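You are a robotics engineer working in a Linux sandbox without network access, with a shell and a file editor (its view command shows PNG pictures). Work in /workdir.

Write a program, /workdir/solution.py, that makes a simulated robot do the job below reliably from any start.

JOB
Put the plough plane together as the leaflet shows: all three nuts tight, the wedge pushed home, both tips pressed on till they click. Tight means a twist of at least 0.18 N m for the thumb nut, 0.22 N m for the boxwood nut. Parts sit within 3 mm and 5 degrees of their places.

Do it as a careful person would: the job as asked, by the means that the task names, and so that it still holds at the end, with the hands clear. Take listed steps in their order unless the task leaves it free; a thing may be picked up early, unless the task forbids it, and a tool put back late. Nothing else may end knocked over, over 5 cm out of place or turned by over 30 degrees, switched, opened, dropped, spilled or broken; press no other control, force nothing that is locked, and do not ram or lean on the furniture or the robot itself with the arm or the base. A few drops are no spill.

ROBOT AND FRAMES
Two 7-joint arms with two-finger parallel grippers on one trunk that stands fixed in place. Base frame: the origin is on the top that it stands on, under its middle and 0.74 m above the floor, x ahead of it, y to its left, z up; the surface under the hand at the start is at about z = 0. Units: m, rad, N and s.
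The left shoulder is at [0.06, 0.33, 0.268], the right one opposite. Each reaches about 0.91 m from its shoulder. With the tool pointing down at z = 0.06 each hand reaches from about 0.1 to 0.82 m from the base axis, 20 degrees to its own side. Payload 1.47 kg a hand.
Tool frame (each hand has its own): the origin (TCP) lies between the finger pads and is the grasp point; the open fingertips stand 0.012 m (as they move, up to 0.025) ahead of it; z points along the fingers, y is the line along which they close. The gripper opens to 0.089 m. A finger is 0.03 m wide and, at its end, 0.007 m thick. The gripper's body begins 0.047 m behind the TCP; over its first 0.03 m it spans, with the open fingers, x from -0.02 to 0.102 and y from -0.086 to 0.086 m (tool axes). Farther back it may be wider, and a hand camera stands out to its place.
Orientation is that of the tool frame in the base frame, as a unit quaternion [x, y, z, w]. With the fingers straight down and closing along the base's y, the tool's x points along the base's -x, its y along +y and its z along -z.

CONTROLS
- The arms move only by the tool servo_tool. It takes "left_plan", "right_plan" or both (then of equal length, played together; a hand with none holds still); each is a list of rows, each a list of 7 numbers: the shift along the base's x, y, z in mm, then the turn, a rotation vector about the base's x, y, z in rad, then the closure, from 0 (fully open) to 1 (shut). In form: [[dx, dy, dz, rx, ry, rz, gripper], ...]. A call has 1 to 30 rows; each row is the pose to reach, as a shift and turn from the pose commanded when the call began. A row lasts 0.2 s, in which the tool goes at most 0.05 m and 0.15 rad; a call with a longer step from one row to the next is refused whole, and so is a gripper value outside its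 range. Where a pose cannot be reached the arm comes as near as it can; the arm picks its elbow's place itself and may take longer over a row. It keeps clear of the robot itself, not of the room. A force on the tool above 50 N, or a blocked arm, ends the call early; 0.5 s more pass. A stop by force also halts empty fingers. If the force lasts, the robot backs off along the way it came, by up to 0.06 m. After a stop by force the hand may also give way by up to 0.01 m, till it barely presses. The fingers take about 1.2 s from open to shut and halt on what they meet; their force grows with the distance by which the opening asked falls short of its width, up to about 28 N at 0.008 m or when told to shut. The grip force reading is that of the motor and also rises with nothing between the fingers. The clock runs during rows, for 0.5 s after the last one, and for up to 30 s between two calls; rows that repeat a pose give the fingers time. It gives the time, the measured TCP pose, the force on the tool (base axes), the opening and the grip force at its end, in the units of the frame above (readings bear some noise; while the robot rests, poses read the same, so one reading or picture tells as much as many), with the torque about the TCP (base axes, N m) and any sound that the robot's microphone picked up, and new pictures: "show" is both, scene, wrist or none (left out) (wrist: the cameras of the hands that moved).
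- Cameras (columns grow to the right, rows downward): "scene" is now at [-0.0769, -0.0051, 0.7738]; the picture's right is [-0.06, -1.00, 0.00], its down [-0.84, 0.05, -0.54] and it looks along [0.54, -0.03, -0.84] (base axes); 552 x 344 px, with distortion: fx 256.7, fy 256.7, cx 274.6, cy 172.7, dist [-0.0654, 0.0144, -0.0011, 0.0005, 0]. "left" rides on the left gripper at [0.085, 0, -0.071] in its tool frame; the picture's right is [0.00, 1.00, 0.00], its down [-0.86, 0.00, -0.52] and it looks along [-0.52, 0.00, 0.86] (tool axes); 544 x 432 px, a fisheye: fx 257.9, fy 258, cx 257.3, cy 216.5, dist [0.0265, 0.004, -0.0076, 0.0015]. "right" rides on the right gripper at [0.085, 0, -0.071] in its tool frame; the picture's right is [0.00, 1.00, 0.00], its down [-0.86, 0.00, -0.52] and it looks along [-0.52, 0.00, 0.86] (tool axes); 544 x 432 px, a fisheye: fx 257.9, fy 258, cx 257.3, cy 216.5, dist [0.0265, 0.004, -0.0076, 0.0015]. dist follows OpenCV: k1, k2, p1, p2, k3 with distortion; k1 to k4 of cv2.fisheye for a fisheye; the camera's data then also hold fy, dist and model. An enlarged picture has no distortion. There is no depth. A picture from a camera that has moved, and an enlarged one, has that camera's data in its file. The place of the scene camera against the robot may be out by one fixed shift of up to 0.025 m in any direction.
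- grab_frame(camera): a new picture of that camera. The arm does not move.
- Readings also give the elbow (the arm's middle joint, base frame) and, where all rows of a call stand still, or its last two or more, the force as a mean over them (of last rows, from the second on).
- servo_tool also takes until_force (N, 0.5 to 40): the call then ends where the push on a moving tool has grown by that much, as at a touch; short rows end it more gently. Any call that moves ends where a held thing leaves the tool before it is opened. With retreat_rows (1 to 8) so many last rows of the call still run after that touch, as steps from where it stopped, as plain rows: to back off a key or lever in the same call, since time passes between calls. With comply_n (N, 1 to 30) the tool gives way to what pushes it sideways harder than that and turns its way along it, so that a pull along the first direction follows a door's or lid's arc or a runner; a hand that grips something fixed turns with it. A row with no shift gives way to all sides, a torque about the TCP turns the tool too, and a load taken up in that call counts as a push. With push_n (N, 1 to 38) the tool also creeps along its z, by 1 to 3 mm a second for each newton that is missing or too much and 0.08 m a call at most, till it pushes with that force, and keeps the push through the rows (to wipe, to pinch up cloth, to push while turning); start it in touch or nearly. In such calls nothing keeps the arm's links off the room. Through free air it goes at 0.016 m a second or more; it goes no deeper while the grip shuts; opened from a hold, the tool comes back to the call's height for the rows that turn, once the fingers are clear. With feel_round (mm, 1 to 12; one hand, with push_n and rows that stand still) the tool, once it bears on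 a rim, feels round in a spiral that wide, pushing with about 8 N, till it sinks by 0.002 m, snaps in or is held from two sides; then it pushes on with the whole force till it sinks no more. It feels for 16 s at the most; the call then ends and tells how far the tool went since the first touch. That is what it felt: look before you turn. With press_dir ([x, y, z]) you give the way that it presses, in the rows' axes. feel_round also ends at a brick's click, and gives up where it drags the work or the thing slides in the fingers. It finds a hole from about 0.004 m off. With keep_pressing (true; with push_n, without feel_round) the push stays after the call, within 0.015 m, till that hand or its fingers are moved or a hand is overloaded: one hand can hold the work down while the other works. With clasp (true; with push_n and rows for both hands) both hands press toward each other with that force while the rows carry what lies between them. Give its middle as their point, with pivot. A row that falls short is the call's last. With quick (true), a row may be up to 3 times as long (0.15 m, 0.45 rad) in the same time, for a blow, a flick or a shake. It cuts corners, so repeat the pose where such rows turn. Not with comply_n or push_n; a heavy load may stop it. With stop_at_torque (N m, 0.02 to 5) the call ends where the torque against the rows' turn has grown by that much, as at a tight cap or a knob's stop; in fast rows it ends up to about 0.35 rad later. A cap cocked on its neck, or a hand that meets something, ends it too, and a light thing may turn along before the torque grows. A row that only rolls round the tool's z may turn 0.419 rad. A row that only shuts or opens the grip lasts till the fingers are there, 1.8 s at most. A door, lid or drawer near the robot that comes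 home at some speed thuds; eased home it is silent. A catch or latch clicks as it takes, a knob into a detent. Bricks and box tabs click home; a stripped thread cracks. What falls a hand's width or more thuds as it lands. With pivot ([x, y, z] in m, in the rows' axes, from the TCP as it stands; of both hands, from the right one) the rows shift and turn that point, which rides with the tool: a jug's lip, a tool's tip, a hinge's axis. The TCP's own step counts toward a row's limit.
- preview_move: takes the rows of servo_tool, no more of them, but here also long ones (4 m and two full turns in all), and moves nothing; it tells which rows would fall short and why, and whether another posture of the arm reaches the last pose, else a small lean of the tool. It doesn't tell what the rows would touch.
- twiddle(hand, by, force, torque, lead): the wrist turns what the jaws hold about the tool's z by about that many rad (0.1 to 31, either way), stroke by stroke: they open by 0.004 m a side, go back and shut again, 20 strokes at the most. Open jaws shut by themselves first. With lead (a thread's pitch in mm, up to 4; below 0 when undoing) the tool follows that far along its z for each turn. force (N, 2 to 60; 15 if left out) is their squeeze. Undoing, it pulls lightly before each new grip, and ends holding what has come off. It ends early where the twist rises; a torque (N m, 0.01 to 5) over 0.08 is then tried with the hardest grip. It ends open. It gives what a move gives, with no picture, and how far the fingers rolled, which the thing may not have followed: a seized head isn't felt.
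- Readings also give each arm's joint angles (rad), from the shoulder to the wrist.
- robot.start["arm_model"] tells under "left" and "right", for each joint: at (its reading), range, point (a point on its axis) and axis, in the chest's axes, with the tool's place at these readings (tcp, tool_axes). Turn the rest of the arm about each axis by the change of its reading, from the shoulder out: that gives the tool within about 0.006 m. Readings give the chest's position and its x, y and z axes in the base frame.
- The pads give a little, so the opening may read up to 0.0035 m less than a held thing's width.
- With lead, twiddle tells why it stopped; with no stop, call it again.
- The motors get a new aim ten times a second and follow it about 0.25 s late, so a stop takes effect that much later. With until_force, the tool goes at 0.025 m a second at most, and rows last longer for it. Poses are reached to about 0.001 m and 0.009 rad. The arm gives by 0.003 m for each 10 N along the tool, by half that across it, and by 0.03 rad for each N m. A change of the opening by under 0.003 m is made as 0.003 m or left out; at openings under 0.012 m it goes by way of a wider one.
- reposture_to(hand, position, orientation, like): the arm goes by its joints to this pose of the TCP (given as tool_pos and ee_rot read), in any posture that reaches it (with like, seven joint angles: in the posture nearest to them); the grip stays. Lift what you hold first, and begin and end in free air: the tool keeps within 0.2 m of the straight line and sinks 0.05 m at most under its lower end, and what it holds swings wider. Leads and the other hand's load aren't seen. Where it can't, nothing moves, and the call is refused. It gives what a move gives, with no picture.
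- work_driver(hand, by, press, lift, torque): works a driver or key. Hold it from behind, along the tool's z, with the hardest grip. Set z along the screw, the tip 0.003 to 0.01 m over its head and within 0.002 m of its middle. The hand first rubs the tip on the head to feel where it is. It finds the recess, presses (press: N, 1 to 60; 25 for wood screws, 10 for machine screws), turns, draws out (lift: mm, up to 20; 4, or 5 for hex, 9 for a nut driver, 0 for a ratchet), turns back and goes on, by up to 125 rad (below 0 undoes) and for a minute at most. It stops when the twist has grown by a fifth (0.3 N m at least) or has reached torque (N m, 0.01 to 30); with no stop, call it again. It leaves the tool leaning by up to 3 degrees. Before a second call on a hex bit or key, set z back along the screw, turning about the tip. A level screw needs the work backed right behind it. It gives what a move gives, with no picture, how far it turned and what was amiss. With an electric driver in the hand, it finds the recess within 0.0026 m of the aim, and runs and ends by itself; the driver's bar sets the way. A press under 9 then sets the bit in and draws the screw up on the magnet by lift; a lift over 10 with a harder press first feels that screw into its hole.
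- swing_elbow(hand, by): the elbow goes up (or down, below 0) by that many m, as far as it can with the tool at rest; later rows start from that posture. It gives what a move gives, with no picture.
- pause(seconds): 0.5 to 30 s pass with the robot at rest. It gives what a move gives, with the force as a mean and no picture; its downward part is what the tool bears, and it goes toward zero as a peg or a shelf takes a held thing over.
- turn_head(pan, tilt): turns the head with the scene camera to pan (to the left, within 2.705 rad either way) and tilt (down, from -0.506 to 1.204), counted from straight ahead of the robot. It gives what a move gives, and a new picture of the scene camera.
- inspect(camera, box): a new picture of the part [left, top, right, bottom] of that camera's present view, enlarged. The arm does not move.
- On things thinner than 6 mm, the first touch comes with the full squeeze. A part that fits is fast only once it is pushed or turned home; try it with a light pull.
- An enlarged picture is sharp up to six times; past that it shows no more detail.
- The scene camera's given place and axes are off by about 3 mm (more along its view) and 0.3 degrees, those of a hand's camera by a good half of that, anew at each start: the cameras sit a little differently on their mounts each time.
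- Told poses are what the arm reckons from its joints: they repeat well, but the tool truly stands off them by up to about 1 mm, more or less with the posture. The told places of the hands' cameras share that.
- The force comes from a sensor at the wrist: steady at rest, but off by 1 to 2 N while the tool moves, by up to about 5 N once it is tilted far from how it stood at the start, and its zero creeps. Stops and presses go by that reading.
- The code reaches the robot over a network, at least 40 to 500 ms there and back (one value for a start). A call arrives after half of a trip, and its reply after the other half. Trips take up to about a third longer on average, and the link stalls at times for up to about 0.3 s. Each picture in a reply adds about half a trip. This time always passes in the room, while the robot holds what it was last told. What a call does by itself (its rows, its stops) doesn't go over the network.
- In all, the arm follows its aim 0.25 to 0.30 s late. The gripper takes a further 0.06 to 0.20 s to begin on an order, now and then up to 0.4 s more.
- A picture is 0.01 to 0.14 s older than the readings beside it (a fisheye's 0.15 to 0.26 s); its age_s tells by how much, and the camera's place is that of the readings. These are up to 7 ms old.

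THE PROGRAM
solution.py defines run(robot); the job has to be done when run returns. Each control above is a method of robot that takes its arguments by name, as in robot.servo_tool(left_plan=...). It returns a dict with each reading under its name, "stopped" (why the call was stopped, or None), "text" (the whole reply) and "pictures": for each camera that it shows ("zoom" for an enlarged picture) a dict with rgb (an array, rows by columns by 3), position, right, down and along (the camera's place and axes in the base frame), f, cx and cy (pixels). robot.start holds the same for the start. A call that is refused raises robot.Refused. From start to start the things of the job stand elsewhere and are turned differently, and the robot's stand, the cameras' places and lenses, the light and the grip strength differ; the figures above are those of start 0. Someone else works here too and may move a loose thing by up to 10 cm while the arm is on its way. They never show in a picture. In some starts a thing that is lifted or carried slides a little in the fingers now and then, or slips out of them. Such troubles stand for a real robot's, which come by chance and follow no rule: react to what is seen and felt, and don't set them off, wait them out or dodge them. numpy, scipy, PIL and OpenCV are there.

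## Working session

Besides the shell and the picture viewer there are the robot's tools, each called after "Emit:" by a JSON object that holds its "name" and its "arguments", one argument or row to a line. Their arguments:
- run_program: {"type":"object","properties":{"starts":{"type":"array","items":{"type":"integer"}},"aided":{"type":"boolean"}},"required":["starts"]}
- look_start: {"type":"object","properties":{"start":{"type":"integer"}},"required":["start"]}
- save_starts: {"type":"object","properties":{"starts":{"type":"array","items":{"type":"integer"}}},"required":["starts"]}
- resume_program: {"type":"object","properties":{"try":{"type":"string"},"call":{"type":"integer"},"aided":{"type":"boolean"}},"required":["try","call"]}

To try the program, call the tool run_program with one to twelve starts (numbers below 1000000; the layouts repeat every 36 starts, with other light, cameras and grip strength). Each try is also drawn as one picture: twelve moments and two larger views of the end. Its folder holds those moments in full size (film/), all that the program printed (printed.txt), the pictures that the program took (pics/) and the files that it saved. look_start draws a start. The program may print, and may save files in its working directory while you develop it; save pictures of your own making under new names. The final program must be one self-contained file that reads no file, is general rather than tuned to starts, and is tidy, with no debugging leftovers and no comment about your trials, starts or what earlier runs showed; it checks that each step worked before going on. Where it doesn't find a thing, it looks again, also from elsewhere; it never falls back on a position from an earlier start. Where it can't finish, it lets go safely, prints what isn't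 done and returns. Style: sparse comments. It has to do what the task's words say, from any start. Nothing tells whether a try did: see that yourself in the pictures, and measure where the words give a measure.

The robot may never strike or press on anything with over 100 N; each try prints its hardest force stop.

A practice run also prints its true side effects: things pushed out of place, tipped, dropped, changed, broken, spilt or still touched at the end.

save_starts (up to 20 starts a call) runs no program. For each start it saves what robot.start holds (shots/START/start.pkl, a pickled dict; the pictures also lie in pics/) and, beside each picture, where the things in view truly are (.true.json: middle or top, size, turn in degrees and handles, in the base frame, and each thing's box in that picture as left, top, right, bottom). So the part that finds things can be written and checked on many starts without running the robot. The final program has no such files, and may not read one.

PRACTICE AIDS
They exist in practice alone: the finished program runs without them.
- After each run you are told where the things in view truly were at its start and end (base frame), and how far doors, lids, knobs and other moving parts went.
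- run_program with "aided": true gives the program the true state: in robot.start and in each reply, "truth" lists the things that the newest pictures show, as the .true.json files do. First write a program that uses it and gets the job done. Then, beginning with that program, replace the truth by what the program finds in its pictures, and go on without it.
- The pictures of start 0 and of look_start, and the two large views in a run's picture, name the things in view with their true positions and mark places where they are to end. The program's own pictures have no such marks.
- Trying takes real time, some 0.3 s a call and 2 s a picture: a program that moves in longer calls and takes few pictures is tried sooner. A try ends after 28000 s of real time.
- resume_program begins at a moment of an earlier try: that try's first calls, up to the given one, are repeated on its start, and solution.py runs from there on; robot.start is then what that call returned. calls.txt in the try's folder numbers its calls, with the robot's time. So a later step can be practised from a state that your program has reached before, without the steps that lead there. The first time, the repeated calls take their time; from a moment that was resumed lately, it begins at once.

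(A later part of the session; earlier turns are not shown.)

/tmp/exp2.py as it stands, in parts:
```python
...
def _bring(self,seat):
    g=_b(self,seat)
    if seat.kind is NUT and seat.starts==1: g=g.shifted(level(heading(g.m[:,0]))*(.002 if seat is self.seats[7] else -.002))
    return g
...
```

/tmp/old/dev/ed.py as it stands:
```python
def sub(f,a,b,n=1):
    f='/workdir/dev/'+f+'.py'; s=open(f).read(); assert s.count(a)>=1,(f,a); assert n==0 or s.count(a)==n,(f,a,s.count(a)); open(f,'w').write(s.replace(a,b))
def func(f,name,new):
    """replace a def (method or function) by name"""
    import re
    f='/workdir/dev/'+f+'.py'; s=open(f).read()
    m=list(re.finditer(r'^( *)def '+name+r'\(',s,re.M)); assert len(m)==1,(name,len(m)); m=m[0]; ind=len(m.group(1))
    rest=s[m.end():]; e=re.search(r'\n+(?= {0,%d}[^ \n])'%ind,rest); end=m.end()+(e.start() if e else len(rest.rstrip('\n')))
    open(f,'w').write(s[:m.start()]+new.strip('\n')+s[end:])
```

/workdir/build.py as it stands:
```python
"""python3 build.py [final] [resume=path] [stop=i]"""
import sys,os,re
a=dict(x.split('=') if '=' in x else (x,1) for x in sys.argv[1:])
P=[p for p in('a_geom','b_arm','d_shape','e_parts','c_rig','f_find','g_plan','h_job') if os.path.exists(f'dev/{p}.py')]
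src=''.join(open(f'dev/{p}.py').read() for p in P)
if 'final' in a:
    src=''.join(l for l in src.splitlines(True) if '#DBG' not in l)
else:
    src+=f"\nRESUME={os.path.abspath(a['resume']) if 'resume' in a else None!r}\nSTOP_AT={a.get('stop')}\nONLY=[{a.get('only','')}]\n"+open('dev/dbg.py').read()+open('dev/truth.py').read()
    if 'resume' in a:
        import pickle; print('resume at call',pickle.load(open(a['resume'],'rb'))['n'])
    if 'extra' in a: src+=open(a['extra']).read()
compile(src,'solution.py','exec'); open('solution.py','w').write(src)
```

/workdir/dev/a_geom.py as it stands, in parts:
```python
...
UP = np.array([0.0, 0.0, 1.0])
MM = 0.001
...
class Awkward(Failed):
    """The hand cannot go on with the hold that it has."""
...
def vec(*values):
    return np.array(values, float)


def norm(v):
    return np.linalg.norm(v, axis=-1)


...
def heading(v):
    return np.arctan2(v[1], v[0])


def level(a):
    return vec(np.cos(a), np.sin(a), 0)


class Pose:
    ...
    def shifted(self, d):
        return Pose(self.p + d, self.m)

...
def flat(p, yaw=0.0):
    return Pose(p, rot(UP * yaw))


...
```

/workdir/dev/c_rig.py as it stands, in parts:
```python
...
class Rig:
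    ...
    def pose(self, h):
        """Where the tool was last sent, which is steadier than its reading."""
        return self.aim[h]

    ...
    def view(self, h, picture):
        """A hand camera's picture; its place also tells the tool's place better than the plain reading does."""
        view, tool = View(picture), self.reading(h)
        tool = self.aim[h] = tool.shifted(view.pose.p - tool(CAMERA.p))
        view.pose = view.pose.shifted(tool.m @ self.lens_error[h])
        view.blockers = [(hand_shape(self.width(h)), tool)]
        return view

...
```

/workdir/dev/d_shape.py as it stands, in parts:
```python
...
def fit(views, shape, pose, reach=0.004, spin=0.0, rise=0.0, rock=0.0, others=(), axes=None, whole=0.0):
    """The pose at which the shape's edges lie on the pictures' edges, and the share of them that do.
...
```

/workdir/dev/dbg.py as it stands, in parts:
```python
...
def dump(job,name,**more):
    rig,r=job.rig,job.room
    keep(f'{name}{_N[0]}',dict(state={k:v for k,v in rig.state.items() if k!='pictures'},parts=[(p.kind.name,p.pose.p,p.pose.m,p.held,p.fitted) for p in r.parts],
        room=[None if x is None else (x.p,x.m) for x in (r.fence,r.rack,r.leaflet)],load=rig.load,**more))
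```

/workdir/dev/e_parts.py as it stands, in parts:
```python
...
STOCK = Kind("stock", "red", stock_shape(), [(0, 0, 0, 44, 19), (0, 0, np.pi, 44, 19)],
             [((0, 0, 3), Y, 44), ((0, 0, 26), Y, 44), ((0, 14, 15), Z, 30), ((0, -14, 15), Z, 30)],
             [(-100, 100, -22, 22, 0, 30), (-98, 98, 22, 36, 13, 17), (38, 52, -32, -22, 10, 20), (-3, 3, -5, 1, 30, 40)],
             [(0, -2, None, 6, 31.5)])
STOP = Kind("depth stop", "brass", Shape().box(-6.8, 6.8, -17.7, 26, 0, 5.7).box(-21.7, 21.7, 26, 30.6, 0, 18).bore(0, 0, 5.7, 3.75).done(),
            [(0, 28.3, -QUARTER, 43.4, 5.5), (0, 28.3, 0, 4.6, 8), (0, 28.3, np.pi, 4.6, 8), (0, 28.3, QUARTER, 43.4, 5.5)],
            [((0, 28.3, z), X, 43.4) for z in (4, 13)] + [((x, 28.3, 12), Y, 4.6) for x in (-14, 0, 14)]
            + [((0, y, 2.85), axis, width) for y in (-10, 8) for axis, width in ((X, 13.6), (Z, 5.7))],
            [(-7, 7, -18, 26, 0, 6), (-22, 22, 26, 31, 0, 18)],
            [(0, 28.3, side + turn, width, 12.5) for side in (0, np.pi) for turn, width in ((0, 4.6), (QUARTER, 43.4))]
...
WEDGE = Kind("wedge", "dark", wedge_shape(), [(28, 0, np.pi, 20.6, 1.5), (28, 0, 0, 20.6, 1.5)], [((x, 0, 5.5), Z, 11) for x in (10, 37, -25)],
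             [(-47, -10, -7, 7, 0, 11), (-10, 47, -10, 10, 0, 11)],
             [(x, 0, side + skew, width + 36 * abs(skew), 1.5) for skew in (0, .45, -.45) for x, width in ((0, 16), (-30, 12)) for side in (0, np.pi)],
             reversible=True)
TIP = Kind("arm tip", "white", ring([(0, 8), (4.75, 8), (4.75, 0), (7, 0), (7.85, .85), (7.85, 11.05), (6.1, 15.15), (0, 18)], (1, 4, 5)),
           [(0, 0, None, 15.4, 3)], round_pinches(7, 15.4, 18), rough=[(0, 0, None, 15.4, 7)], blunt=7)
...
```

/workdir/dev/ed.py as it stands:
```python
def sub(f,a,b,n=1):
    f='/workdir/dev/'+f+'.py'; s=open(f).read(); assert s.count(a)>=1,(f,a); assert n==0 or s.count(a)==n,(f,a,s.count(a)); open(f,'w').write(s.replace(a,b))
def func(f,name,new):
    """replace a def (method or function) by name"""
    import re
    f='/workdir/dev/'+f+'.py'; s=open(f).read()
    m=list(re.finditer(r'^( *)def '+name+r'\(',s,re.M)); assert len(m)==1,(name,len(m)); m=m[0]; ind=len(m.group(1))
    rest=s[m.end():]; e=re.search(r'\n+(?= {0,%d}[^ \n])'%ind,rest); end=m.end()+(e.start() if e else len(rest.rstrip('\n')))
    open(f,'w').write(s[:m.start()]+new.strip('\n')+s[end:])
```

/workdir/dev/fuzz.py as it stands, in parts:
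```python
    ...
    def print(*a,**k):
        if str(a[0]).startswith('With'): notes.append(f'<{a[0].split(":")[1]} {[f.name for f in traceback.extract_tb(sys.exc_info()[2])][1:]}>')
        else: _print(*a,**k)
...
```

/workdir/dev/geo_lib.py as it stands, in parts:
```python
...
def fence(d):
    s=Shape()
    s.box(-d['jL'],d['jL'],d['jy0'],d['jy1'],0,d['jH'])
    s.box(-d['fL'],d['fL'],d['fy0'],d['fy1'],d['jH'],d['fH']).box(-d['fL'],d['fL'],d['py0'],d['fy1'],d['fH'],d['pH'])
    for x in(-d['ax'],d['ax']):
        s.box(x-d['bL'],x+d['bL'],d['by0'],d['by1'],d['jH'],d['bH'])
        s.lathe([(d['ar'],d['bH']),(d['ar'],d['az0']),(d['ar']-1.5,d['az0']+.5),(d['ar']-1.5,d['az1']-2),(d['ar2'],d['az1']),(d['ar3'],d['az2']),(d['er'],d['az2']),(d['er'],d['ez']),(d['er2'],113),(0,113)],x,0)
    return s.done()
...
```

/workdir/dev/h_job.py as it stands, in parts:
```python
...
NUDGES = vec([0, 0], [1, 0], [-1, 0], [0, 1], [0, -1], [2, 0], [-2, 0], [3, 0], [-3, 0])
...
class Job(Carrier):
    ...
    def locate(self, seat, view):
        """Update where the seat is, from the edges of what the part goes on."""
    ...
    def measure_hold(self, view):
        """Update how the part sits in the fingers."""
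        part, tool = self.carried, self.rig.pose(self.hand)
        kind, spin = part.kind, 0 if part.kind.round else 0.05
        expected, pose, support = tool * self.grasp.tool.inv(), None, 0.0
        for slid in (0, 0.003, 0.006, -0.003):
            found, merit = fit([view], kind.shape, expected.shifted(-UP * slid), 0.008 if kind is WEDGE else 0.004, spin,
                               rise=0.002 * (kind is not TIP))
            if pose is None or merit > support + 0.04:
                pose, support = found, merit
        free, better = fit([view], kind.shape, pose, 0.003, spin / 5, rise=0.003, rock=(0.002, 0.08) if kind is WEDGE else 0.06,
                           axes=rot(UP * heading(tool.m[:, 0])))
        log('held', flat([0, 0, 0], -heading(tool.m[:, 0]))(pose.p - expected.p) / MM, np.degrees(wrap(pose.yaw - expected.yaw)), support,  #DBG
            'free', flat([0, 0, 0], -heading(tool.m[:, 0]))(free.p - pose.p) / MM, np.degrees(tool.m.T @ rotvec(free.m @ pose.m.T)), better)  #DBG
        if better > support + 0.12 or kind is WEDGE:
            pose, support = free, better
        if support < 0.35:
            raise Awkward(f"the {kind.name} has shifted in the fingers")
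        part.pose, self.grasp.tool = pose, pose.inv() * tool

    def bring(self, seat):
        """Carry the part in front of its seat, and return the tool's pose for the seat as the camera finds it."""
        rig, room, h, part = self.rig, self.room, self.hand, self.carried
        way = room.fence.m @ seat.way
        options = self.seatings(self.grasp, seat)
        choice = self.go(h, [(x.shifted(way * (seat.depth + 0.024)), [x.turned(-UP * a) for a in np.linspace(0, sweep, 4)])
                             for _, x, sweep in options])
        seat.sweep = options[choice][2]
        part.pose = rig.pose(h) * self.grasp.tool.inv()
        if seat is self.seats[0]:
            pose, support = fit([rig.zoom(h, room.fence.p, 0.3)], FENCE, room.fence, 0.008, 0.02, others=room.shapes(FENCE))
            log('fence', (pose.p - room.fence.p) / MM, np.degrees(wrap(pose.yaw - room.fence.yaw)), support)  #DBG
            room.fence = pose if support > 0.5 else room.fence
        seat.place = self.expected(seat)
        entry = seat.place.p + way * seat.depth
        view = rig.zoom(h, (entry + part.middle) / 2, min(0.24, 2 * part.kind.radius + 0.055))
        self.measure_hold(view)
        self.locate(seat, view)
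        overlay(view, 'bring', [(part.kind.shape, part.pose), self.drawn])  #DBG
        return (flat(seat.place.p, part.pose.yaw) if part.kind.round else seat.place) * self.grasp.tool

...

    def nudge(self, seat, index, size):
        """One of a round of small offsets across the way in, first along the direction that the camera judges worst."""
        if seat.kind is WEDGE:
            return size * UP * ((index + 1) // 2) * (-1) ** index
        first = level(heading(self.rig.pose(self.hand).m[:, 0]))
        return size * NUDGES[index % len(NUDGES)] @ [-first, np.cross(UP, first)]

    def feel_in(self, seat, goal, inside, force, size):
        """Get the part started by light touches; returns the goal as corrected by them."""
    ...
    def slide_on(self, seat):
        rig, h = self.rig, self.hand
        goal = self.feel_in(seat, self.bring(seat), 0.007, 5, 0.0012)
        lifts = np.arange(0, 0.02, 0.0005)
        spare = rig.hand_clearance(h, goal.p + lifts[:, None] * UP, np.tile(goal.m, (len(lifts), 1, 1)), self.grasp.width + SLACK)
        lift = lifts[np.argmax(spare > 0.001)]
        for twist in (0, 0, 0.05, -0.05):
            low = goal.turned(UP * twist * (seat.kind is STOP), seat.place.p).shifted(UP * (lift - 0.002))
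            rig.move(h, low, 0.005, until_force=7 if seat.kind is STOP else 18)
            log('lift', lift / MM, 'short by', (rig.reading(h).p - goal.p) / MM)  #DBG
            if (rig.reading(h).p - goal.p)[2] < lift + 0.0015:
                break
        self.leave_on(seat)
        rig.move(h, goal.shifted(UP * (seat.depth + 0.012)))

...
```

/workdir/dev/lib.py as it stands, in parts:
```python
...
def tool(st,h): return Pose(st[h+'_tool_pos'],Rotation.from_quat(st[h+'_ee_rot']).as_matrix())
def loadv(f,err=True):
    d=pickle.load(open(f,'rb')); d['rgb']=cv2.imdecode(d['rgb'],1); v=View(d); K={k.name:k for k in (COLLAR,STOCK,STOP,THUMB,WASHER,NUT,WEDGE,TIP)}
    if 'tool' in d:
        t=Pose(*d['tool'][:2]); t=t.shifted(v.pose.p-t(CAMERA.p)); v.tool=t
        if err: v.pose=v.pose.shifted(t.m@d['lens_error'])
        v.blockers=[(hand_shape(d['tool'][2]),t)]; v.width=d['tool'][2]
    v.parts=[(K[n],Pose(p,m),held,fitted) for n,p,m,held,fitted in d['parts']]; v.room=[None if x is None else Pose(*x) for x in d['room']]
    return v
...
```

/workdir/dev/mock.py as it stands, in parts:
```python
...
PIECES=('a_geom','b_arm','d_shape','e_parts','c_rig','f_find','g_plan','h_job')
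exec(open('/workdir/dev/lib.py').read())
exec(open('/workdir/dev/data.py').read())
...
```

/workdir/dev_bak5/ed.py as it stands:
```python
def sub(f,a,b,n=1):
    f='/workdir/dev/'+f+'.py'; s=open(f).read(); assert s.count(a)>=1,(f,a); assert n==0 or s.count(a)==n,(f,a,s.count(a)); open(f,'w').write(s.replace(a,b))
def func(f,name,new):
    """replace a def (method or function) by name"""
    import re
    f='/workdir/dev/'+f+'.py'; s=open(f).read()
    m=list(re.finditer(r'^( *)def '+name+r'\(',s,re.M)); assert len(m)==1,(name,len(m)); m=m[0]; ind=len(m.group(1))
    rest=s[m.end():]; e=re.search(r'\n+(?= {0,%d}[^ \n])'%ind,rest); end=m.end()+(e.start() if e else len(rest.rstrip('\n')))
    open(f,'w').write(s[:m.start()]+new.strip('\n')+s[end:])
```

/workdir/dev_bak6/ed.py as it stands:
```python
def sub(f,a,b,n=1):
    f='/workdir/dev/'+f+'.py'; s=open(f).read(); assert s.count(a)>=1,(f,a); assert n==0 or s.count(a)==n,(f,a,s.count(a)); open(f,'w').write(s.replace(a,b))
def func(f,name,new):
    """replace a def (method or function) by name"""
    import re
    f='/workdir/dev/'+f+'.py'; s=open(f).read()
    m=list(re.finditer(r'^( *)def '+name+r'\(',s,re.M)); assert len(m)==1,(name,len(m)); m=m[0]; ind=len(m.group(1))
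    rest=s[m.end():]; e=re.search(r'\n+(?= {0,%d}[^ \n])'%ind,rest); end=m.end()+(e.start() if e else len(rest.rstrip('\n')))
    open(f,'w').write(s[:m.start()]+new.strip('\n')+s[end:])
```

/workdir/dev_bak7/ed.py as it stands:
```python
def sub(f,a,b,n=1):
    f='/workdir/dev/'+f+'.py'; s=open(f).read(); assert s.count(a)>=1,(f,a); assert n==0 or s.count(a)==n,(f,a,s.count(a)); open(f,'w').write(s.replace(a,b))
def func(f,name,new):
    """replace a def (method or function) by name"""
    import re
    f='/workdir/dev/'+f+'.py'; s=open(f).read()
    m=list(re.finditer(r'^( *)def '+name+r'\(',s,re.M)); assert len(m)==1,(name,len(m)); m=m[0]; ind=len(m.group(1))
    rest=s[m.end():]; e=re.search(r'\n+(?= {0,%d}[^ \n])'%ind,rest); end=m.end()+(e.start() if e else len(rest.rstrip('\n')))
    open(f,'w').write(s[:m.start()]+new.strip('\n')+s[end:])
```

```bash
cd /workdir && export OMP_NUM_THREADS=1 && cat > /tmp/hold.py <<'EOF'
PIECES=('a_geom','b_arm','d_shape','e_parts','c_rig','f_find','g_plan','h_job')
exec(open('/workdir/dev/lib.py').read())
out=[]
for r in sys.argv[2:]:
    for o in sorted(glob.glob(r+'/o*_bring.jpg')):
        f=o.replace('/o','/v').replace('_bring.jpg','.pkl'); v=loadv(f); T=pickle.load(open(f,'rb'))['truth']
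        kind,expected=next((k,p) for k,p,held,_ in v.parts if held); H=[]
        for slid in (0,.003,.006,-.003):
            found,merit=fit([v],kind.shape,expected.shifted(-UP*slid),0.008 if kind is WEDGE else .004,0 if kind.round else .05,rise=.002*(kind is not TIP))
            H.append([merit,*(flat([0,0,0],-heading(v.tool.m[:,0]))(found.p-expected.p)/MM)])
        T=[x for x in T or [] if kind.name in x['name']]; tt=min(T,key=lambda x:norm(vec(*x['centre'])-expected(kind.middle))) if T else None
        e=flat([0,0,0],-heading(v.tool.m[:,0]))(vec(*tt['centre'])-expected(kind.middle))/MM if tt else np.full(3,np.nan)
        out.append((f[5:],kind.name,np.array(H),e))
pickle.dump(out,open(sys.argv[1],'wb'))
EOF
(timeout 550 python3 /tmp/hold.py /tmp/h1.pkl runs/04[012]_start* > /tmp/h1.txt 2>&1 &); time timeout 550 python3 /tmp/hold.py /tmp/h2.pkl runs/04[78]_start*; sleep 20; cat /tmp/h1.txt; ls -la /tmp/h?.pkl
```

```text
-rw-r--r-- 1 agent agent 57307 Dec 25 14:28 /tmp/h1.pkl
-rw-r--r-- 1 agent agent 49531 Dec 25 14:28 /tmp/h2.pkl
real	0m43.636s
user	0m41.631s
sys	0m1.102s
```

```bash
cd /workdir && cat > /tmp/hold2.py <<'EOF'
import pickle,numpy as np
np.set_printoptions(precision=2,suppress=True,linewidth=220,sign=' ',floatmode='fixed')
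D=pickle.load(open('/tmp/h1.pkl','rb'))+pickle.load(open('/tmp/h2.pkl','rb'))
def old(H):
    b=0
    for i in (1,2,3):
        if H[i,0]>H[b,0]+.04: b=i
    return b
def new(H,w): return int(np.argmax(H[:,0]-w*np.linalg.norm(H[:,1:]*[1.5,1,1],axis=1)))
for f,k,H,e in D:
    a,b=old(H),new(H,.025)
    if np.linalg.norm(H[a,1:]-H[b,1:])>1 or abs(H[b,3])>2.2: print(f[:3],f[9:17],k[:8].ljust(8),'old',H[a],'new',H[b],'true',e,H[:,0])
for k in sorted({d[1] for d in D}):
    print(k,[np.round(np.sqrt(np.nanmean([(H[c(H),1:]-e)**2 for f,kk,H,e in D if kk==k],0)),2) for c in (old,lambda H:new(H,.015),lambda H:new(H,.025),lambda H:new(H,.04))])
EOF
python3 /tmp/hold2.py
```

```text
040 149/v183 boxwood  old [ 0.62 -1.15  0.04 -0.19] new [ 0.62  0.85  0.02  1.38] true [ nan  nan  nan] [ 0.62  0.62  0.62  0.62]
040 150/v250 arm tip  old [ 0.86 -3.30  0.42 -3.00] new [ 0.75 -0.63  0.32 -0.00] true [ nan  nan  nan] [ 0.75  0.86  0.33  0.54]
040 155/v145 boxwood  old [ 0.61  2.33 -0.69  1.62] new [ 0.56  0.75 -0.76  0.43] true [ nan  nan  nan] [ 0.61  0.56  0.56  0.61]
040 155/v207 boxwood  old [ 0.63  1.11 -0.30  2.33] new [ 0.63  1.12 -0.31  2.33] true [ nan  nan  nan] [ 0.63  0.52  0.63  0.63]
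040 158/v144 boxwood  old [ 0.57 -1.21  0.09 -0.24] new [ 0.59  0.71  0.06  1.25] true [ nan  nan  nan] [ 0.57  0.58  0.59  0.59]
040 166/v069 stock    old [ 0.84 -0.37 -0.28 -2.95] new [ 0.85 -0.36 -0.27 -2.96] true [ nan  nan  nan] [ 0.84  0.85  0.84  0.84]
040 166/v191 boxwood  old [ 0.58 -1.36  0.60 -0.01] new [ 0.60  0.54  0.57  1.45] true [ nan  nan  nan] [ 0.58  0.58  0.60  0.60]
040 166/v228 boxwood  old [ 0.60  1.42  0.09  1.00] new [ 0.57 -0.14  0.09 -0.22] true [ nan  nan  nan] [ 0.60  0.57  0.60  0.60]
041 183/v025 spacer c old [ 0.75 -1.08 -1.03 -2.49] new [ 0.75 -1.08 -1.03 -2.49] true [-1.29 -1.17  0.00] [ 0.75  0.75  0.75  0.74]
041 183/v322 arm tip  old [ 0.91 -1.39  0.23 -3.00] new [ 0.91 -1.39  0.23 -3.00] true [ 1.00 -0.12 -1.00] [ 0.66  0.91  0.56  0.50]
041 186/v025 spacer c old [ 0.75  1.83  0.30  2.21] new [ 0.75  1.83  0.30  2.21] true [ 1.92  0.31  0.00] [ 0.75  0.75  0.21  0.75]
041 186/v224 boxwood  old [ 0.56 -1.18 -0.00  0.63] new [ 0.60  0.78 -0.07  2.19] true [-0.12 -0.61  0.00] [ 0.56  0.56  0.59  0.60]
041 187/v096 depth st old [ 0.88 -0.08 -0.10 -3.35] new [ 0.88 -0.07 -0.09 -3.34] true [ 0.26 -0.49 -4.00] [ 0.88  0.88  0.88  0.40]
041 187/v281 boxwood  old [ 0.65  0.80 -0.00  2.43] new [ 0.65  0.80 -0.00  2.43] true [ 0.30  0.20  1.00] [ 0.56  0.56  0.37  0.65]
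041 187/v373 arm tip  old [ 0.79 -2.72  1.12 -3.00] new [ 0.71 -0.09  1.18 -0.00] true [-1.07  0.67 -1.00] [ 0.71  0.79  0.53  0.53]
042 189/v254 boxwood  old [ 0.59  0.69 -0.37  1.46] new [ 0.58 -0.46 -0.37  0.62] true [-1.23 -0.52  0.00] [ 0.59  0.58  0.59  0.60]
042 190/v342 boxwood  old [ 0.60  1.34  0.40  2.53] new [ 0.60  1.34  0.40  2.52] true [-0.22  0.88  1.00] [ 0.53  0.53  0.60  0.60]
042 191/v195 boxwood  old [ 0.62  1.62  0.37  0.92] new [ 0.60  0.29  0.41 -0.13] true [ 0.77  0.65  0.00] [ 0.62  0.60  0.60  0.62]
042 191/v233 boxwood  old [ 0.59  1.97  0.59  1.17] new [ 0.60  0.95  0.58  0.37] true [ 1.02  0.71  0.00] [ 0.59  0.59  0.60  0.59]
042 194/v348 arm tip  old [ 0.86 -3.13  0.13 -3.00] new [ 0.86 -3.13  0.13 -3.00] true [-0.83 -0.04  0.00] [ 0.74  0.86  0.52  0.55]
042 195/v366 arm tip  old [ 0.94 -1.66 -0.53 -3.00] new [ 0.94 -1.66 -0.53 -3.00] true [-0.78  0.85 -1.00] [ 0.75  0.94  0.47  0.53]
047 200/v216 boxwood  old [ 0.57 -0.84  0.24 -0.20] new [ 0.59  0.88  0.24  1.11] true [-0.22  0.54  0.00] [ 0.57  0.57  0.59  0.59]
047 202/v063 stock    old [ 0.87 -0.30  0.86 -6.57] new [ 0.87 -0.30  0.86 -6.57] true [-0.29  0.25 -7.00] [ 0.87  0.87  0.87  0.37]
047 202/v296 boxwood  old [ 0.60 -0.69  0.51  0.49] new [ 0.64  0.83  0.49  1.65] true [ 0.44  0.08  0.00] [ 0.60  0.60  0.64  0.64]
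047 205/v218 boxwood  old [ 0.62 -0.46 -1.29  0.02] new [ 0.64  0.97 -1.34  1.11] true [ 0.52 -1.00  0.00] [ 0.62  0.62  0.62  0.64]
047 207/v251 boxwood  old [ 0.54  1.39  0.02  0.84] new [ 0.50  0.39  0.03  0.09] true [ 0.70  0.76  0.00] [ 0.54  0.50  0.54  0.54]
048 208/v251 arm tip  old [ 0.87 -1.77  1.09 -3.00] new [ 0.87 -1.77  1.09 -3.00] true [ nan  nan  nan] [ 0.74  0.87  0.57  0.52]
048 209/v069 stock    old [ 0.68  1.06 -0.32 -6.57] new [ 0.70  1.04 -0.28 -6.56] true [ nan  nan  nan] [ 0.68  0.68  0.70  0.64]
048 209/v168 brass wa old [ 0.93 -0.27 -0.08 -2.97] new [ 0.93 -0.27 -0.08 -2.97] true [ nan  nan  nan] [ 0.93  0.93  0.93  0.93]
048 209/v239 boxwood  old [ 0.62  1.55 -0.12  1.11] new [ 0.57  0.24 -0.19  0.09] true [ nan  nan  nan] [ 0.62  0.57  0.62  0.61]
048 211/v024 spacer c old [ 0.78  1.55 -0.00  2.66] new [ 0.78  1.55 -0.00  2.66] true [ nan  nan  nan] [ 0.78  0.78  0.78  0.78]
048 211/v210 boxwood  old [ 0.61  1.39 -0.99  2.47] new [ 0.61  1.39 -0.99  2.47] true [ nan  nan  nan] [ 0.54  0.54  0.61  0.58]
048 212/v037 spacer c old [ 0.82  1.17 -0.01  2.64] new [ 0.82  1.17 -0.01  2.63] true [ nan  nan  nan] [ 0.82  0.82  0.82  0.82]
048 212/v190 boxwood  old [ 0.64  1.40 -0.73  1.86] new [ 0.60 -0.45 -0.68  0.36] true [ nan  nan  nan] [ 0.59  0.59  0.60  0.64]
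048 213/v036 spacer c old [ 0.69 -1.67  0.66 -3.09] new [ 0.69 -1.67  0.66 -3.09] true [ nan  nan  nan] [ 0.69  0.69  0.69  0.69]
048 213/v281 arm tip  old [ 0.86 -2.67  0.39 -3.00] new [ 0.82  0.29  0.42 -0.00] true [ nan  nan  nan] [ 0.82  0.86  0.52  0.49]
048 213/v309 arm tip  old [ 0.90 -3.82  0.94 -3.00] new [ 0.90 -3.82  0.94 -3.00] true [ nan  nan  nan] [ 0.73  0.90  0.26  0.40]
048 214/v166 boxwood  old [ 0.59  2.00 -0.18  1.39] new [ 0.57  0.10 -0.14 -0.10] true [ nan  nan  nan] [ 0.59  0.57  0.56  0.61]
048 214/v288 arm tip  old [ 0.93 -2.03 -0.51 -3.00] new [ 0.93 -2.03 -0.51 -3.00] true [ nan  nan  nan] [ 0.70  0.93  0.52  0.38]
048 215/v075 depth st old [ 0.88  1.00  1.05  2.79] new [ 0.88  1.00  1.05  2.79] true [ nan  nan  nan] [ 0.88  0.88  0.41  0.88]
048 215/v265 arm tip  old [ 0.83 -1.88  0.48 -3.00] new [ 0.83 -1.88  0.48 -3.00] true [ nan  nan  nan] [ 0.66  0.83  0.50  0.39]
048 216/v062 stock    old [ 0.80 -0.29  0.78 -3.49] new [ 0.80 -0.29  0.78 -3.48] true [ nan  nan  nan] [ 0.80  0.79  0.80  0.78]
048 216/v179 boxwood  old [ 0.56  0.81  0.21  1.59] new [ 0.56 -0.04  0.19  0.92] true [ nan  nan  nan] [ 0.56  0.56  0.56  0.56]
048 216/v220 boxwood  old [ 0.58  2.30  0.86  2.25] new [ 0.58  2.30  0.85  2.27] true [ nan  nan  nan] [ 0.58  0.52  0.58  0.58]
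048 216/v279 arm tip  old [ 0.83 -1.31 -0.16 -3.00] new [ 0.83 -1.31 -0.16 -3.00] true [ nan  nan  nan] [ 0.51  0.83  0.47  0.39]
048 217/v306 arm tip  old [ 0.86 -2.03 -0.30 -3.00] new [ 0.86 -2.03 -0.30 -3.00] true [ nan  nan  nan] [ 0.59  0.86  0.52  0.36]
048 217/v334 arm tip  old [ 0.91 -1.88  0.43 -3.00] new [ 0.91 -1.88  0.43 -3.00] true [ nan  nan  nan] [ 0.79  0.91  0.44  0.45]
arm tip [array([ 1.59,  0.61,  1.04]), array([ 1.59,  0.61,  1.04]), array([ 1.57,  0.61,  0.98]), array([ 1.52,  0.61,  0.80])]
boxwood nut [array([ 1.04,  0.62,  1.10]), array([ 0.98,  0.62,  1.21]), array([ 0.97,  0.62,  1.14]), array([ 0.94,  0.61,  0.93])]
brass washer [array([ 40.66,  30.77,  22.07]), array([ 40.66,  30.77,  22.07]), array([ 40.66,  30.77,  22.07]), array([ 40.66,  30.77,  22.07])]
depth stop [array([ 0.87,  0.80,  0.73]), array([ 0.85,  0.80,  0.73]), array([ 0.85,  0.80,  0.73]), array([ 0.85,  0.80,  0.73])]
spacer collar [array([ 0.93,  0.71,  1.06]), array([ 0.93,  0.71,  1.06]), array([ 0.93,  0.71,  1.06]), array([ 0.93,  0.71,  1.06])]
stock [array([ 0.74,  0.78,  0.53]), array([ 0.74,  0.78,  0.52]), array([ 0.74,  0.78,  0.52]), array([ 0.74,  0.78,  0.52])]
thumb nut [array([ 1.07,  0.72,  0.49]), array([ 1.08,  0.72,  0.50]), array([ 1.08,  0.72,  0.50]), array([ 1.09,  0.72,  0.49])]
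wedge [array([ 0.59,  0.64,  0.48]), array([ 0.59,  0.64,  0.49]), array([ 0.59,  0.64,  0.49]), array([ 0.59,  0.64,  0.49])]
```

```bash
cd /workdir && export OMP_NUM_THREADS=1 && python3 - <<'EOF'
exec(open('/workdir/dev/ed.py').read())
func('h_job','nudge','''
    def nudge(self, seat, index, size):
        """One of a round of small offsets across the way in, first along the direction that the camera judges worst."""
        way = self.room.fence.m @ seat.way
        first = UP if seat.kind is WEDGE else level(heading(self.rig.pose(self.hand).m[:, 0]))
        return size * NUDGES[index % len(NUDGES)] @ [-first, np.cross(way, first)]
''')
sub('h_job','''        kind, spin = part.kind, 0 if part.kind.round else 0.05
''','''        kind, spin, margin = part.kind, 0 if part.kind.round else 0.05, 0.3 if part.kind is TIP else 0.04
''')
sub('h_job','merit > support + 0.04:','merit > support + margin:')
sub('h_job','if better > support + 0.12 or kind is WEDGE:','if better > support + margin + 0.06 or kind is WEDGE:')
sub('h_job','''        self.measure_hold(view)
        self.locate(seat, view)
''','''        self.measure_hold(view)
        if seat is not self.stock:
            self.locate(seat, view)
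''')
sub('h_job','''        goal = self.feel_in(seat, self.bring(seat), 0.007, 5, 0.0012)
''','''        goal = self.feel_in(seat, self.bring(seat), 0.007 if seat.kind is STOP else 0.011, 5, 0.0016 if seat.kind is STOCK else 0.0012)
''')
EOF
python3 /tmp/stat.py "boxwood nut" 040 | sed 's/_start/_/; s/free.* T/T/' | grep " R\|FAIL" | cut -c1-150; python3 /tmp/stat.py "boxwood nut" 040 | wc -l;  python3 /tmp/stat.py "thumb nut" 040 | sed 's/_start/_/; s/free.* T/T/' | grep " R\|FAIL" | cut -c1-150; python3 /tmp/stat.py "depth stop" 040 | sed 's/_start/_/; s/free.* T/T/' | awk '{n=gsub(/ [fLP]/,"&"); if(n>2) print}' | cut -c1-170; python3 /tmp/stat.py "brass washer" 040 | sed 's/_start/_/; s/free.* T/T/' | awk '{n=gsub(/ [fLP]/,"&"); if(n>2) print}' | cut -c1-170
```

```text
040_155 l(0, 0) [1.33 0.08 0.70] -0.0 0.61 T[-0.04 0.52 0.00] -0.0 0.76 f7.0 t18.62 FAIL
040_155 l(0, 0) [0.94 -0.59 -0.09] -0.0 0.3 free [0.75 0.15 0.73] [2.05 1.67 0.00] 0.34 FAIL
042_191 l(0, 0) [1.91 -0.21 0.95] 0.0 0.59 T[0.57 -0.92 0.00] -0.0 0.79 f7.0 t18.78 FAIL
042_191 l(0, 0) [-0.74 0.09 -0.85] 0.0 0.44 T[1.28 0.02 0.00] -0.0 0.8 f7.0 t19.74 FAIL
046_218 l(0, 0) [1.65 -0.33 1.21] -0.0 0.6 T[0.07 -0.26 0.00] -0.0 0.79 f6.0 R t11.15
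047_201 l(0, 0) [1.46 0.09 0.80] -0.0 0.64 T[-0.09 -0.90 0.00] -0.0 0.75 f6.0 R t11.94
047_202 l(0, 0) [1.70 0.34 1.89] -0.0 0.64 T[-0.54 -0.33 0.00] -0.0 0.72 f6.0 R t11.84
047_206 r(0, 0) [2.10 0.29 1.53] -0.0 0.56 T[0.64 -0.68 0.00] -0.0 0.62 f6.0 R FAIL FAIL FAIL FAIL FAIL FAIL FAIL FAIL FAIL FAIL FAIL FAIL FAIL FAIL
047_207 l(0, 0) [1.39 -0.43 1.20] -0.0 0.51 T[0.92 -0.79 0.00] -0.0 0.66 f6.0 R t11.65
048_212 l(0, 0) [1.43 -0.31 1.82] 0.0 0.64 T[1.12 -0.16 0.00] 0.0 0.67 f6.0 R t11.77
048_212 l(0, 0) [1.52 -0.21 1.89] 0.0 0.64 T[1.28 -0.56 0.00] -0.0 0.59 f6.0 R t12.34
048_214 l(0, 0) [1.47 -0.22 0.89] -0.0 0.6 T[-0.35 -0.40 0.00] -0.0 0.75 f6.0 R t11.04
048_216 l(0, 0) [0.70 0.21 1.02] -0.0 0.59 T[-1.46 1.30 0.00] -0.0 0.54 f6.0 R t11.18
048_216 r(0, 0) [2.12 0.51 1.96] 0.0 0.59 T[0.01 -0.08 0.00] -0.0 0.51 f6.0 R t12.31
78
040_162 l(0, 0) [-0.71 0.05 -0.20] -0.31 0.92 T[-0.55 -0.84 0.00] -0.22 0.8 f7.0 L-0.02 P1.15
041_185 l(0, 0) [0.41 -0.61 -0.13] 0.25 0.89 T[-0.29 -0.49 0.00] -0.01 0.68 f7.0 L2.21 L2.11 L2.21 L2.11
041_187 l(0, 0) [0.40 0.01 -3.44] -0.21 0.9 T[-1.80 0.13 -0.00] -0.22 0.8 f1.8 f7.0 L0.19
042_190 l(0, 0) [-0.38 0.19 1.09] 0.62 0.91 T[-2.01 2.22 -0.00] 0.08 0.7 f7.0 L2.18 L2.18 L2.18 L2.08
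042_192 l(0, 0) [-1.51 -0.31 -1.14] 0.11 0.87 T[0.13 -0.87 0.00] 0.09 0.67 f7.0 L1.27 P-0.18
048_210 r(0.15, 0) [-0.01 -0.38 0.60] 0.41 0.88 T[0.36 -0.59 0.00] 0.31 0.74 f7.0 L1.88 L1.78 L1.68 L1.68
048_215 r(0, 0) [0.46 0.40 1.42] -0.39 0.89 T[-0.30 -0.12 0.00] 0.05 0.75 f7.0 L1.81 L1.61 L1.81 L1.61 P1.47
040_144 r(0.15, 0) [0.26 0.16 0.95] -0.0 0.85 T[0.90 1.17 0.00] 0.0 0.53 f7.0 L15.91 L15.71 L15.71 L15.71 P24.52 P-0.08
040_166 l(0, 0) [0.33 -0.16 1.16] -0.0 0.95 T[1.11 -0.37 0.00] -0.0 0.54 f7.0 L4.77 P0.22
047_203 l(0, 0) [0.36 0.01 -1.39] 0.0 0.93 T[1.96 -0.65 0.00] -0.0 0.67 f7.0 L1.82 P-0.18
048_211 l(0, 0) [0.10 -0.32 0.74] 0.0 0.92 T[-0.45 -0.01 0.00] -0.0 0.58 f7.0 L4.64 P0.82
048_213 r(0.15, 0) [0.48 0.36 -0.12] -0.0 0.82 T[1.12 0.37 0.00] 0.0 0.5 f7.0 L13.14 L12.94 L12.84 L12.84 P23.02 P-0.58
048_216 r(0.3, 0) [1.49 0.18 2.26] 0.0 0.84 T[1.57 0.61 0.00] 0.0 0.5 f7.0 L17.89 L17.79 L17.79 L17.79 P25.12 P1.32
048_217 r(0.3, 0) [-0.49 0.05 -0.66] -0.0 0.89 T[0.94 -0.22 0.00] 0.0 0.63 f7.0 L15.48 L14.98 L14.28 L13.98 P23.92 P-0.58
```

```bash
cd /workdir && export OMP_NUM_THREADS=1 && sed -i 's/for slid in (0,.003,.006,-.003)/for slid in (0,.0033,.0066,-.003)/; s/,rise=.002\*(kind is not TIP))/)/' /tmp/hold.py && (timeout 550 python3 /tmp/hold.py /tmp/h1.pkl runs/04[012]_start* > /tmp/h1.txt 2>&1 &); timeout 550 python3 /tmp/hold.py /tmp/h2.pkl runs/04[78]_start*; sleep 20; cat > /tmp/hold3.py <<'EOF'
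import pickle,numpy as np
np.set_printoptions(precision=2,suppress=True,linewidth=220,sign=' ',floatmode='fixed')
D=pickle.load(open('/tmp/h1.pkl','rb'))+pickle.load(open('/tmp/h2.pkl','rb'))
for f,k,H,e in sorted(D,key=lambda d:d[1]):
    b=1+np.argmax(H[1:,0])
    if H[b,0]>H[0,0]+.04 and k!='arm tip': print(f[:3],f[9:17],k[:8].ljust(8),f'{H[b,0]-H[0,0]:.2f}',H[0],H[b],'true',e)
for k in sorted({d[1] for d in D}):
    X=np.array([H[0] for f,kk,H,e in D if kk==k]); print(k,len(X),np.median(X,0),np.percentile(np.abs(X-np.median(X,0)),90,axis=0),X[:,0].min())
EOF
python3 /tmp/hold3.py
```

```text
040 155/v207 boxwood  0.12 [ 0.42 -1.92 -0.19  0.00] [ 0.54  1.71 -0.34  3.00] true [ nan  nan  nan]
041 187/v281 boxwood  0.12 [ 0.49 -2.10 -0.21  0.00] [ 0.61  1.30  0.01  3.00] true [ 0.30  0.20  1.00]
042 190/v342 boxwood  0.14 [ 0.44 -1.83  0.36  0.00] [ 0.58  1.78  0.39  3.00] true [-0.22  0.88  1.00]
042 193/v196 boxwood  0.08 [ 0.52 -0.79  0.08  0.00] [ 0.59  2.56 -0.05  3.00] true [ 0.85 -0.50 -1.00]
047 203/v229 boxwood  0.07 [ 0.50 -1.52 -0.73  0.00] [ 0.57  1.90 -0.69  3.00] true [ 1.02 -1.81  1.00]
048 211/v175 boxwood  0.07 [ 0.47 -1.00 -0.27  0.00] [ 0.54  2.28 -0.32  3.00] true [ nan  nan  nan]
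048 211/v210 boxwood  0.10 [ 0.45 -1.52 -0.96  0.00] [ 0.56  1.86 -1.01  3.00] true [ nan  nan  nan]
048 216/v220 boxwood  0.05 [ 0.45 -0.32  0.69  0.00] [ 0.50  2.99  0.91  3.00] true [ nan  nan  nan]
041 181/v160 brass wa 0.07 [ 0.64 -0.73 -0.02  0.00] [ 0.71  1.85 -0.05  3.00] true [-0.88  0.07 -0.00]
048 209/v168 brass wa 0.56 [ 0.38  2.09 -0.09 -0.00] [ 0.94 -0.55 -0.08 -3.30] true [ nan  nan  nan]
048 215/v146 brass wa 0.28 [ 0.49 -1.39  0.04  0.00] [ 0.77  1.22  0.09  3.00] true [ nan  nan  nan]
048 216/v140 brass wa 0.33 [ 0.49 -0.97  0.60  0.00] [ 0.83  1.64  0.64  3.00] true [ nan  nan  nan]
048 216/v152 brass wa 0.18 [ 0.64 -0.03  0.65 -0.00] [ 0.82  1.93  0.78  3.00] true [ nan  nan  nan]
040 166/v082 depth st 0.07 [ 0.74 -1.65  0.14  0.00] [ 0.82  0.76 -0.57  3.00] true [ nan  nan  nan]
041 187/v096 depth st 0.21 [ 0.67  2.54 -0.36 -0.00] [ 0.88 -0.04 -0.09 -3.30] true [ 0.26 -0.49 -4.00]
048 215/v075 depth st 0.27 [ 0.60 -1.21  0.81  0.00] [ 0.87  1.16  1.09  3.00] true [ nan  nan  nan]
040 155/v029 spacer c 0.11 [ 0.51 -0.66 -0.29  0.00] [ 0.62  1.60 -0.40  3.00] true [ nan  nan  nan]
041 183/v025 spacer c 0.27 [ 0.45  1.38 -1.23 -0.00] [ 0.72 -1.78 -1.03 -3.30] true [-1.29 -1.17  0.00]
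041 186/v025 spacer c 0.23 [ 0.43  0.01 -0.08  0.00] [ 0.66  2.55  0.31  3.00] true [ 1.92  0.31  0.00]
041 186/v041 spacer c 0.08 [ 0.49 -1.24  0.44  0.00] [ 0.58  1.84  0.15  3.00] true [-1.65 -1.11  1.00]
041 187/v045 spacer c 0.13 [ 0.54 -0.41 -0.07  0.00] [ 0.66  1.73 -0.12  3.00] true [-0.84 -0.21  0.00]
042 193/v038 spacer c 0.20 [ 0.42 -0.74 -0.96  0.00] [ 0.62  1.98 -1.02  3.00] true [ 1.24 -0.67  0.00]
042 193/v059 spacer c 0.07 [ 0.51  1.02 -0.02  0.00] [ 0.58  3.88  0.10  3.00] true [ 0.44  0.73 -1.00]
047 206/v062 spacer c 0.11 [ 0.48 -0.62  1.81  0.00] [ 0.59  1.96  1.64  3.00] true [ 0.84  2.41  0.00]
047 207/v055 spacer c 0.23 [ 0.47 -0.40  1.02  0.00] [ 0.69  1.84  0.76  3.00] true [ 1.31  1.31  1.00]
048 211/v024 spacer c 0.25 [ 0.52 -0.86  0.02 -0.00] [ 0.77  1.79 -0.00  3.00] true [ nan  nan  nan]
048 212/v025 spacer c 0.12 [ 0.48 -0.71 -0.11  0.00] [ 0.60  2.04 -0.20  3.00] true [ nan  nan  nan]
048 212/v037 spacer c 0.32 [ 0.48 -0.65 -0.02 -0.00] [ 0.80  1.35 -0.01  3.00] true [ nan  nan  nan]
048 213/v036 spacer c 0.34 [ 0.35  1.50  0.13 -0.00] [ 0.69 -1.86  0.65 -3.30] true [ nan  nan  nan]
048 216/v042 spacer c 0.06 [ 0.50 -0.51  0.10  0.00] [ 0.56  2.40  0.28  3.00] true [ nan  nan  nan]
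040 166/v069 stock    0.22 [ 0.60  1.84  0.01 -0.00] [ 0.83 -0.43 -0.27 -3.30] true [ nan  nan  nan]
047 202/v063 stock    0.46 [ 0.40  8.54  2.11 -0.00] [ 0.86 -0.31  0.86 -6.60] true [-0.29  0.25 -7.00]
048 209/v069 stock    0.30 [ 0.38  0.54 -1.67 -0.00] [ 0.68  1.04 -0.27 -6.60] true [ nan  nan  nan]
048 216/v062 stock    0.30 [ 0.49  1.44  0.76 -0.00] [ 0.78 -0.23  0.79 -3.30] true [ nan  nan  nan]
042 193/v130 thumb nu 0.06 [ 0.50 -0.69 -0.20  0.00] [ 0.56  2.01 -0.24  3.00] true [ 1.78  1.27  0.50]
arm tip 64 [ 0.86 -0.13 -0.03 -0.00] [ 0.16  0.98  0.81  0.00] 0.5074626865671642
boxwood nut 72 [ 0.55 -0.49 -0.10  0.00] [ 0.10  1.46  0.78  0.00] 0.4050632911392405
brass washer 71 [ 0.89 -0.23  0.10  0.00] [ 0.18  0.92  0.95  0.00] 0.3798449612403101
depth stop 39 [ 0.79 -0.05 -0.08 -0.00] [ 0.15  1.21  0.92  0.00] 0.5990566037735849
spacer collar 80 [ 0.68 -0.12  0.01  0.00] [ 0.18  0.92  0.74  0.00] 0.349009900990099
stock 41 [ 0.80  0.47  0.23 -0.00] [ 0.09  1.15  0.81  0.00] 0.38461538461538464
thumb nut 36 [ 0.58 -0.06  0.03  0.00] [ 0.06  1.16  0.92  0.00] 0.5
wedge 35 [ 0.85 -0.20  0.02  0.00] [ 0.05  0.95  0.77  0.00] 0.7769230769230769
```

```bash
cd /workdir && export OMP_NUM_THREADS=1 && python3 - <<'EOF'
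exec(open('/workdir/dev/ed.py').read())
sub('h_job','''            raise Awkward(f"the {kind.name} has shifted in the fingers")
''','''            raise Awkward(f"the {kind.name} has shifted in the fingers")
        rise, ray = (pose.p - expected.p)[2], pose(kind.middle) - view.pose.p
        if kind.round and -0.002 < rise < 0.003:
            # So small a change of height is more likely the camera's error, which the seat's picture shares.
            pose = pose.shifted(-ray * rise / ray[2])
''')
EOF
sed -n '/def measure_hold/,/def bring/p' dev/h_job.py | grep -v DBG; python3 build.py; timeout 300 python3 dev/mock.py 3 | cut -c1-200
```

```text
    def measure_hold(self, view):
        """Update how the part sits in the fingers."""
        part, tool = self.carried, self.rig.pose(self.hand)
        kind, spin, margin = part.kind, 0 if part.kind.round else 0.05, 0.3 if part.kind is TIP else 0.04
        expected, pose, support = tool * self.grasp.tool.inv(), None, 0.0
        for slid in (0, 0.003, 0.006, -0.003):
            found, merit = fit([view], kind.shape, expected.shifted(-UP * slid), 0.008 if kind is WEDGE else 0.004, spin,
                               rise=0.002 * (kind is not TIP))
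            if pose is None or merit > support + margin:
                pose, support = found, merit
        free, better = fit([view], kind.shape, pose, 0.003, spin / 5, rise=0.003, rock=(0.002, 0.08) if kind is WEDGE else 0.06,
                           axes=rot(UP * heading(tool.m[:, 0])))
        if better > support + margin + 0.06 or kind is WEDGE:
            pose, support = free, better
        if support < 0.35:
            raise Awkward(f"the {kind.name} has shifted in the fingers")
        rise, ray = (pose.p - expected.p)[2], pose(kind.middle) - view.pose.p
        if kind.round and -0.002 < rise < 0.003:
            # So small a change of height is more likely the camera's error, which the seat's picture shares.
            pose = pose.shifted(-ray * rise / ray[2])
        part.pose, self.grasp.tool = pose, pose.inv() * tool

    def bring(self, seat):
3 t468 n186 j0 cpu17 (np.float64(0.018), 'spacer collar', 'right', 'travel') l r0.15 l l-0.25 l/4.2 l l l/5.2 r/5.2 Fl l l 
```

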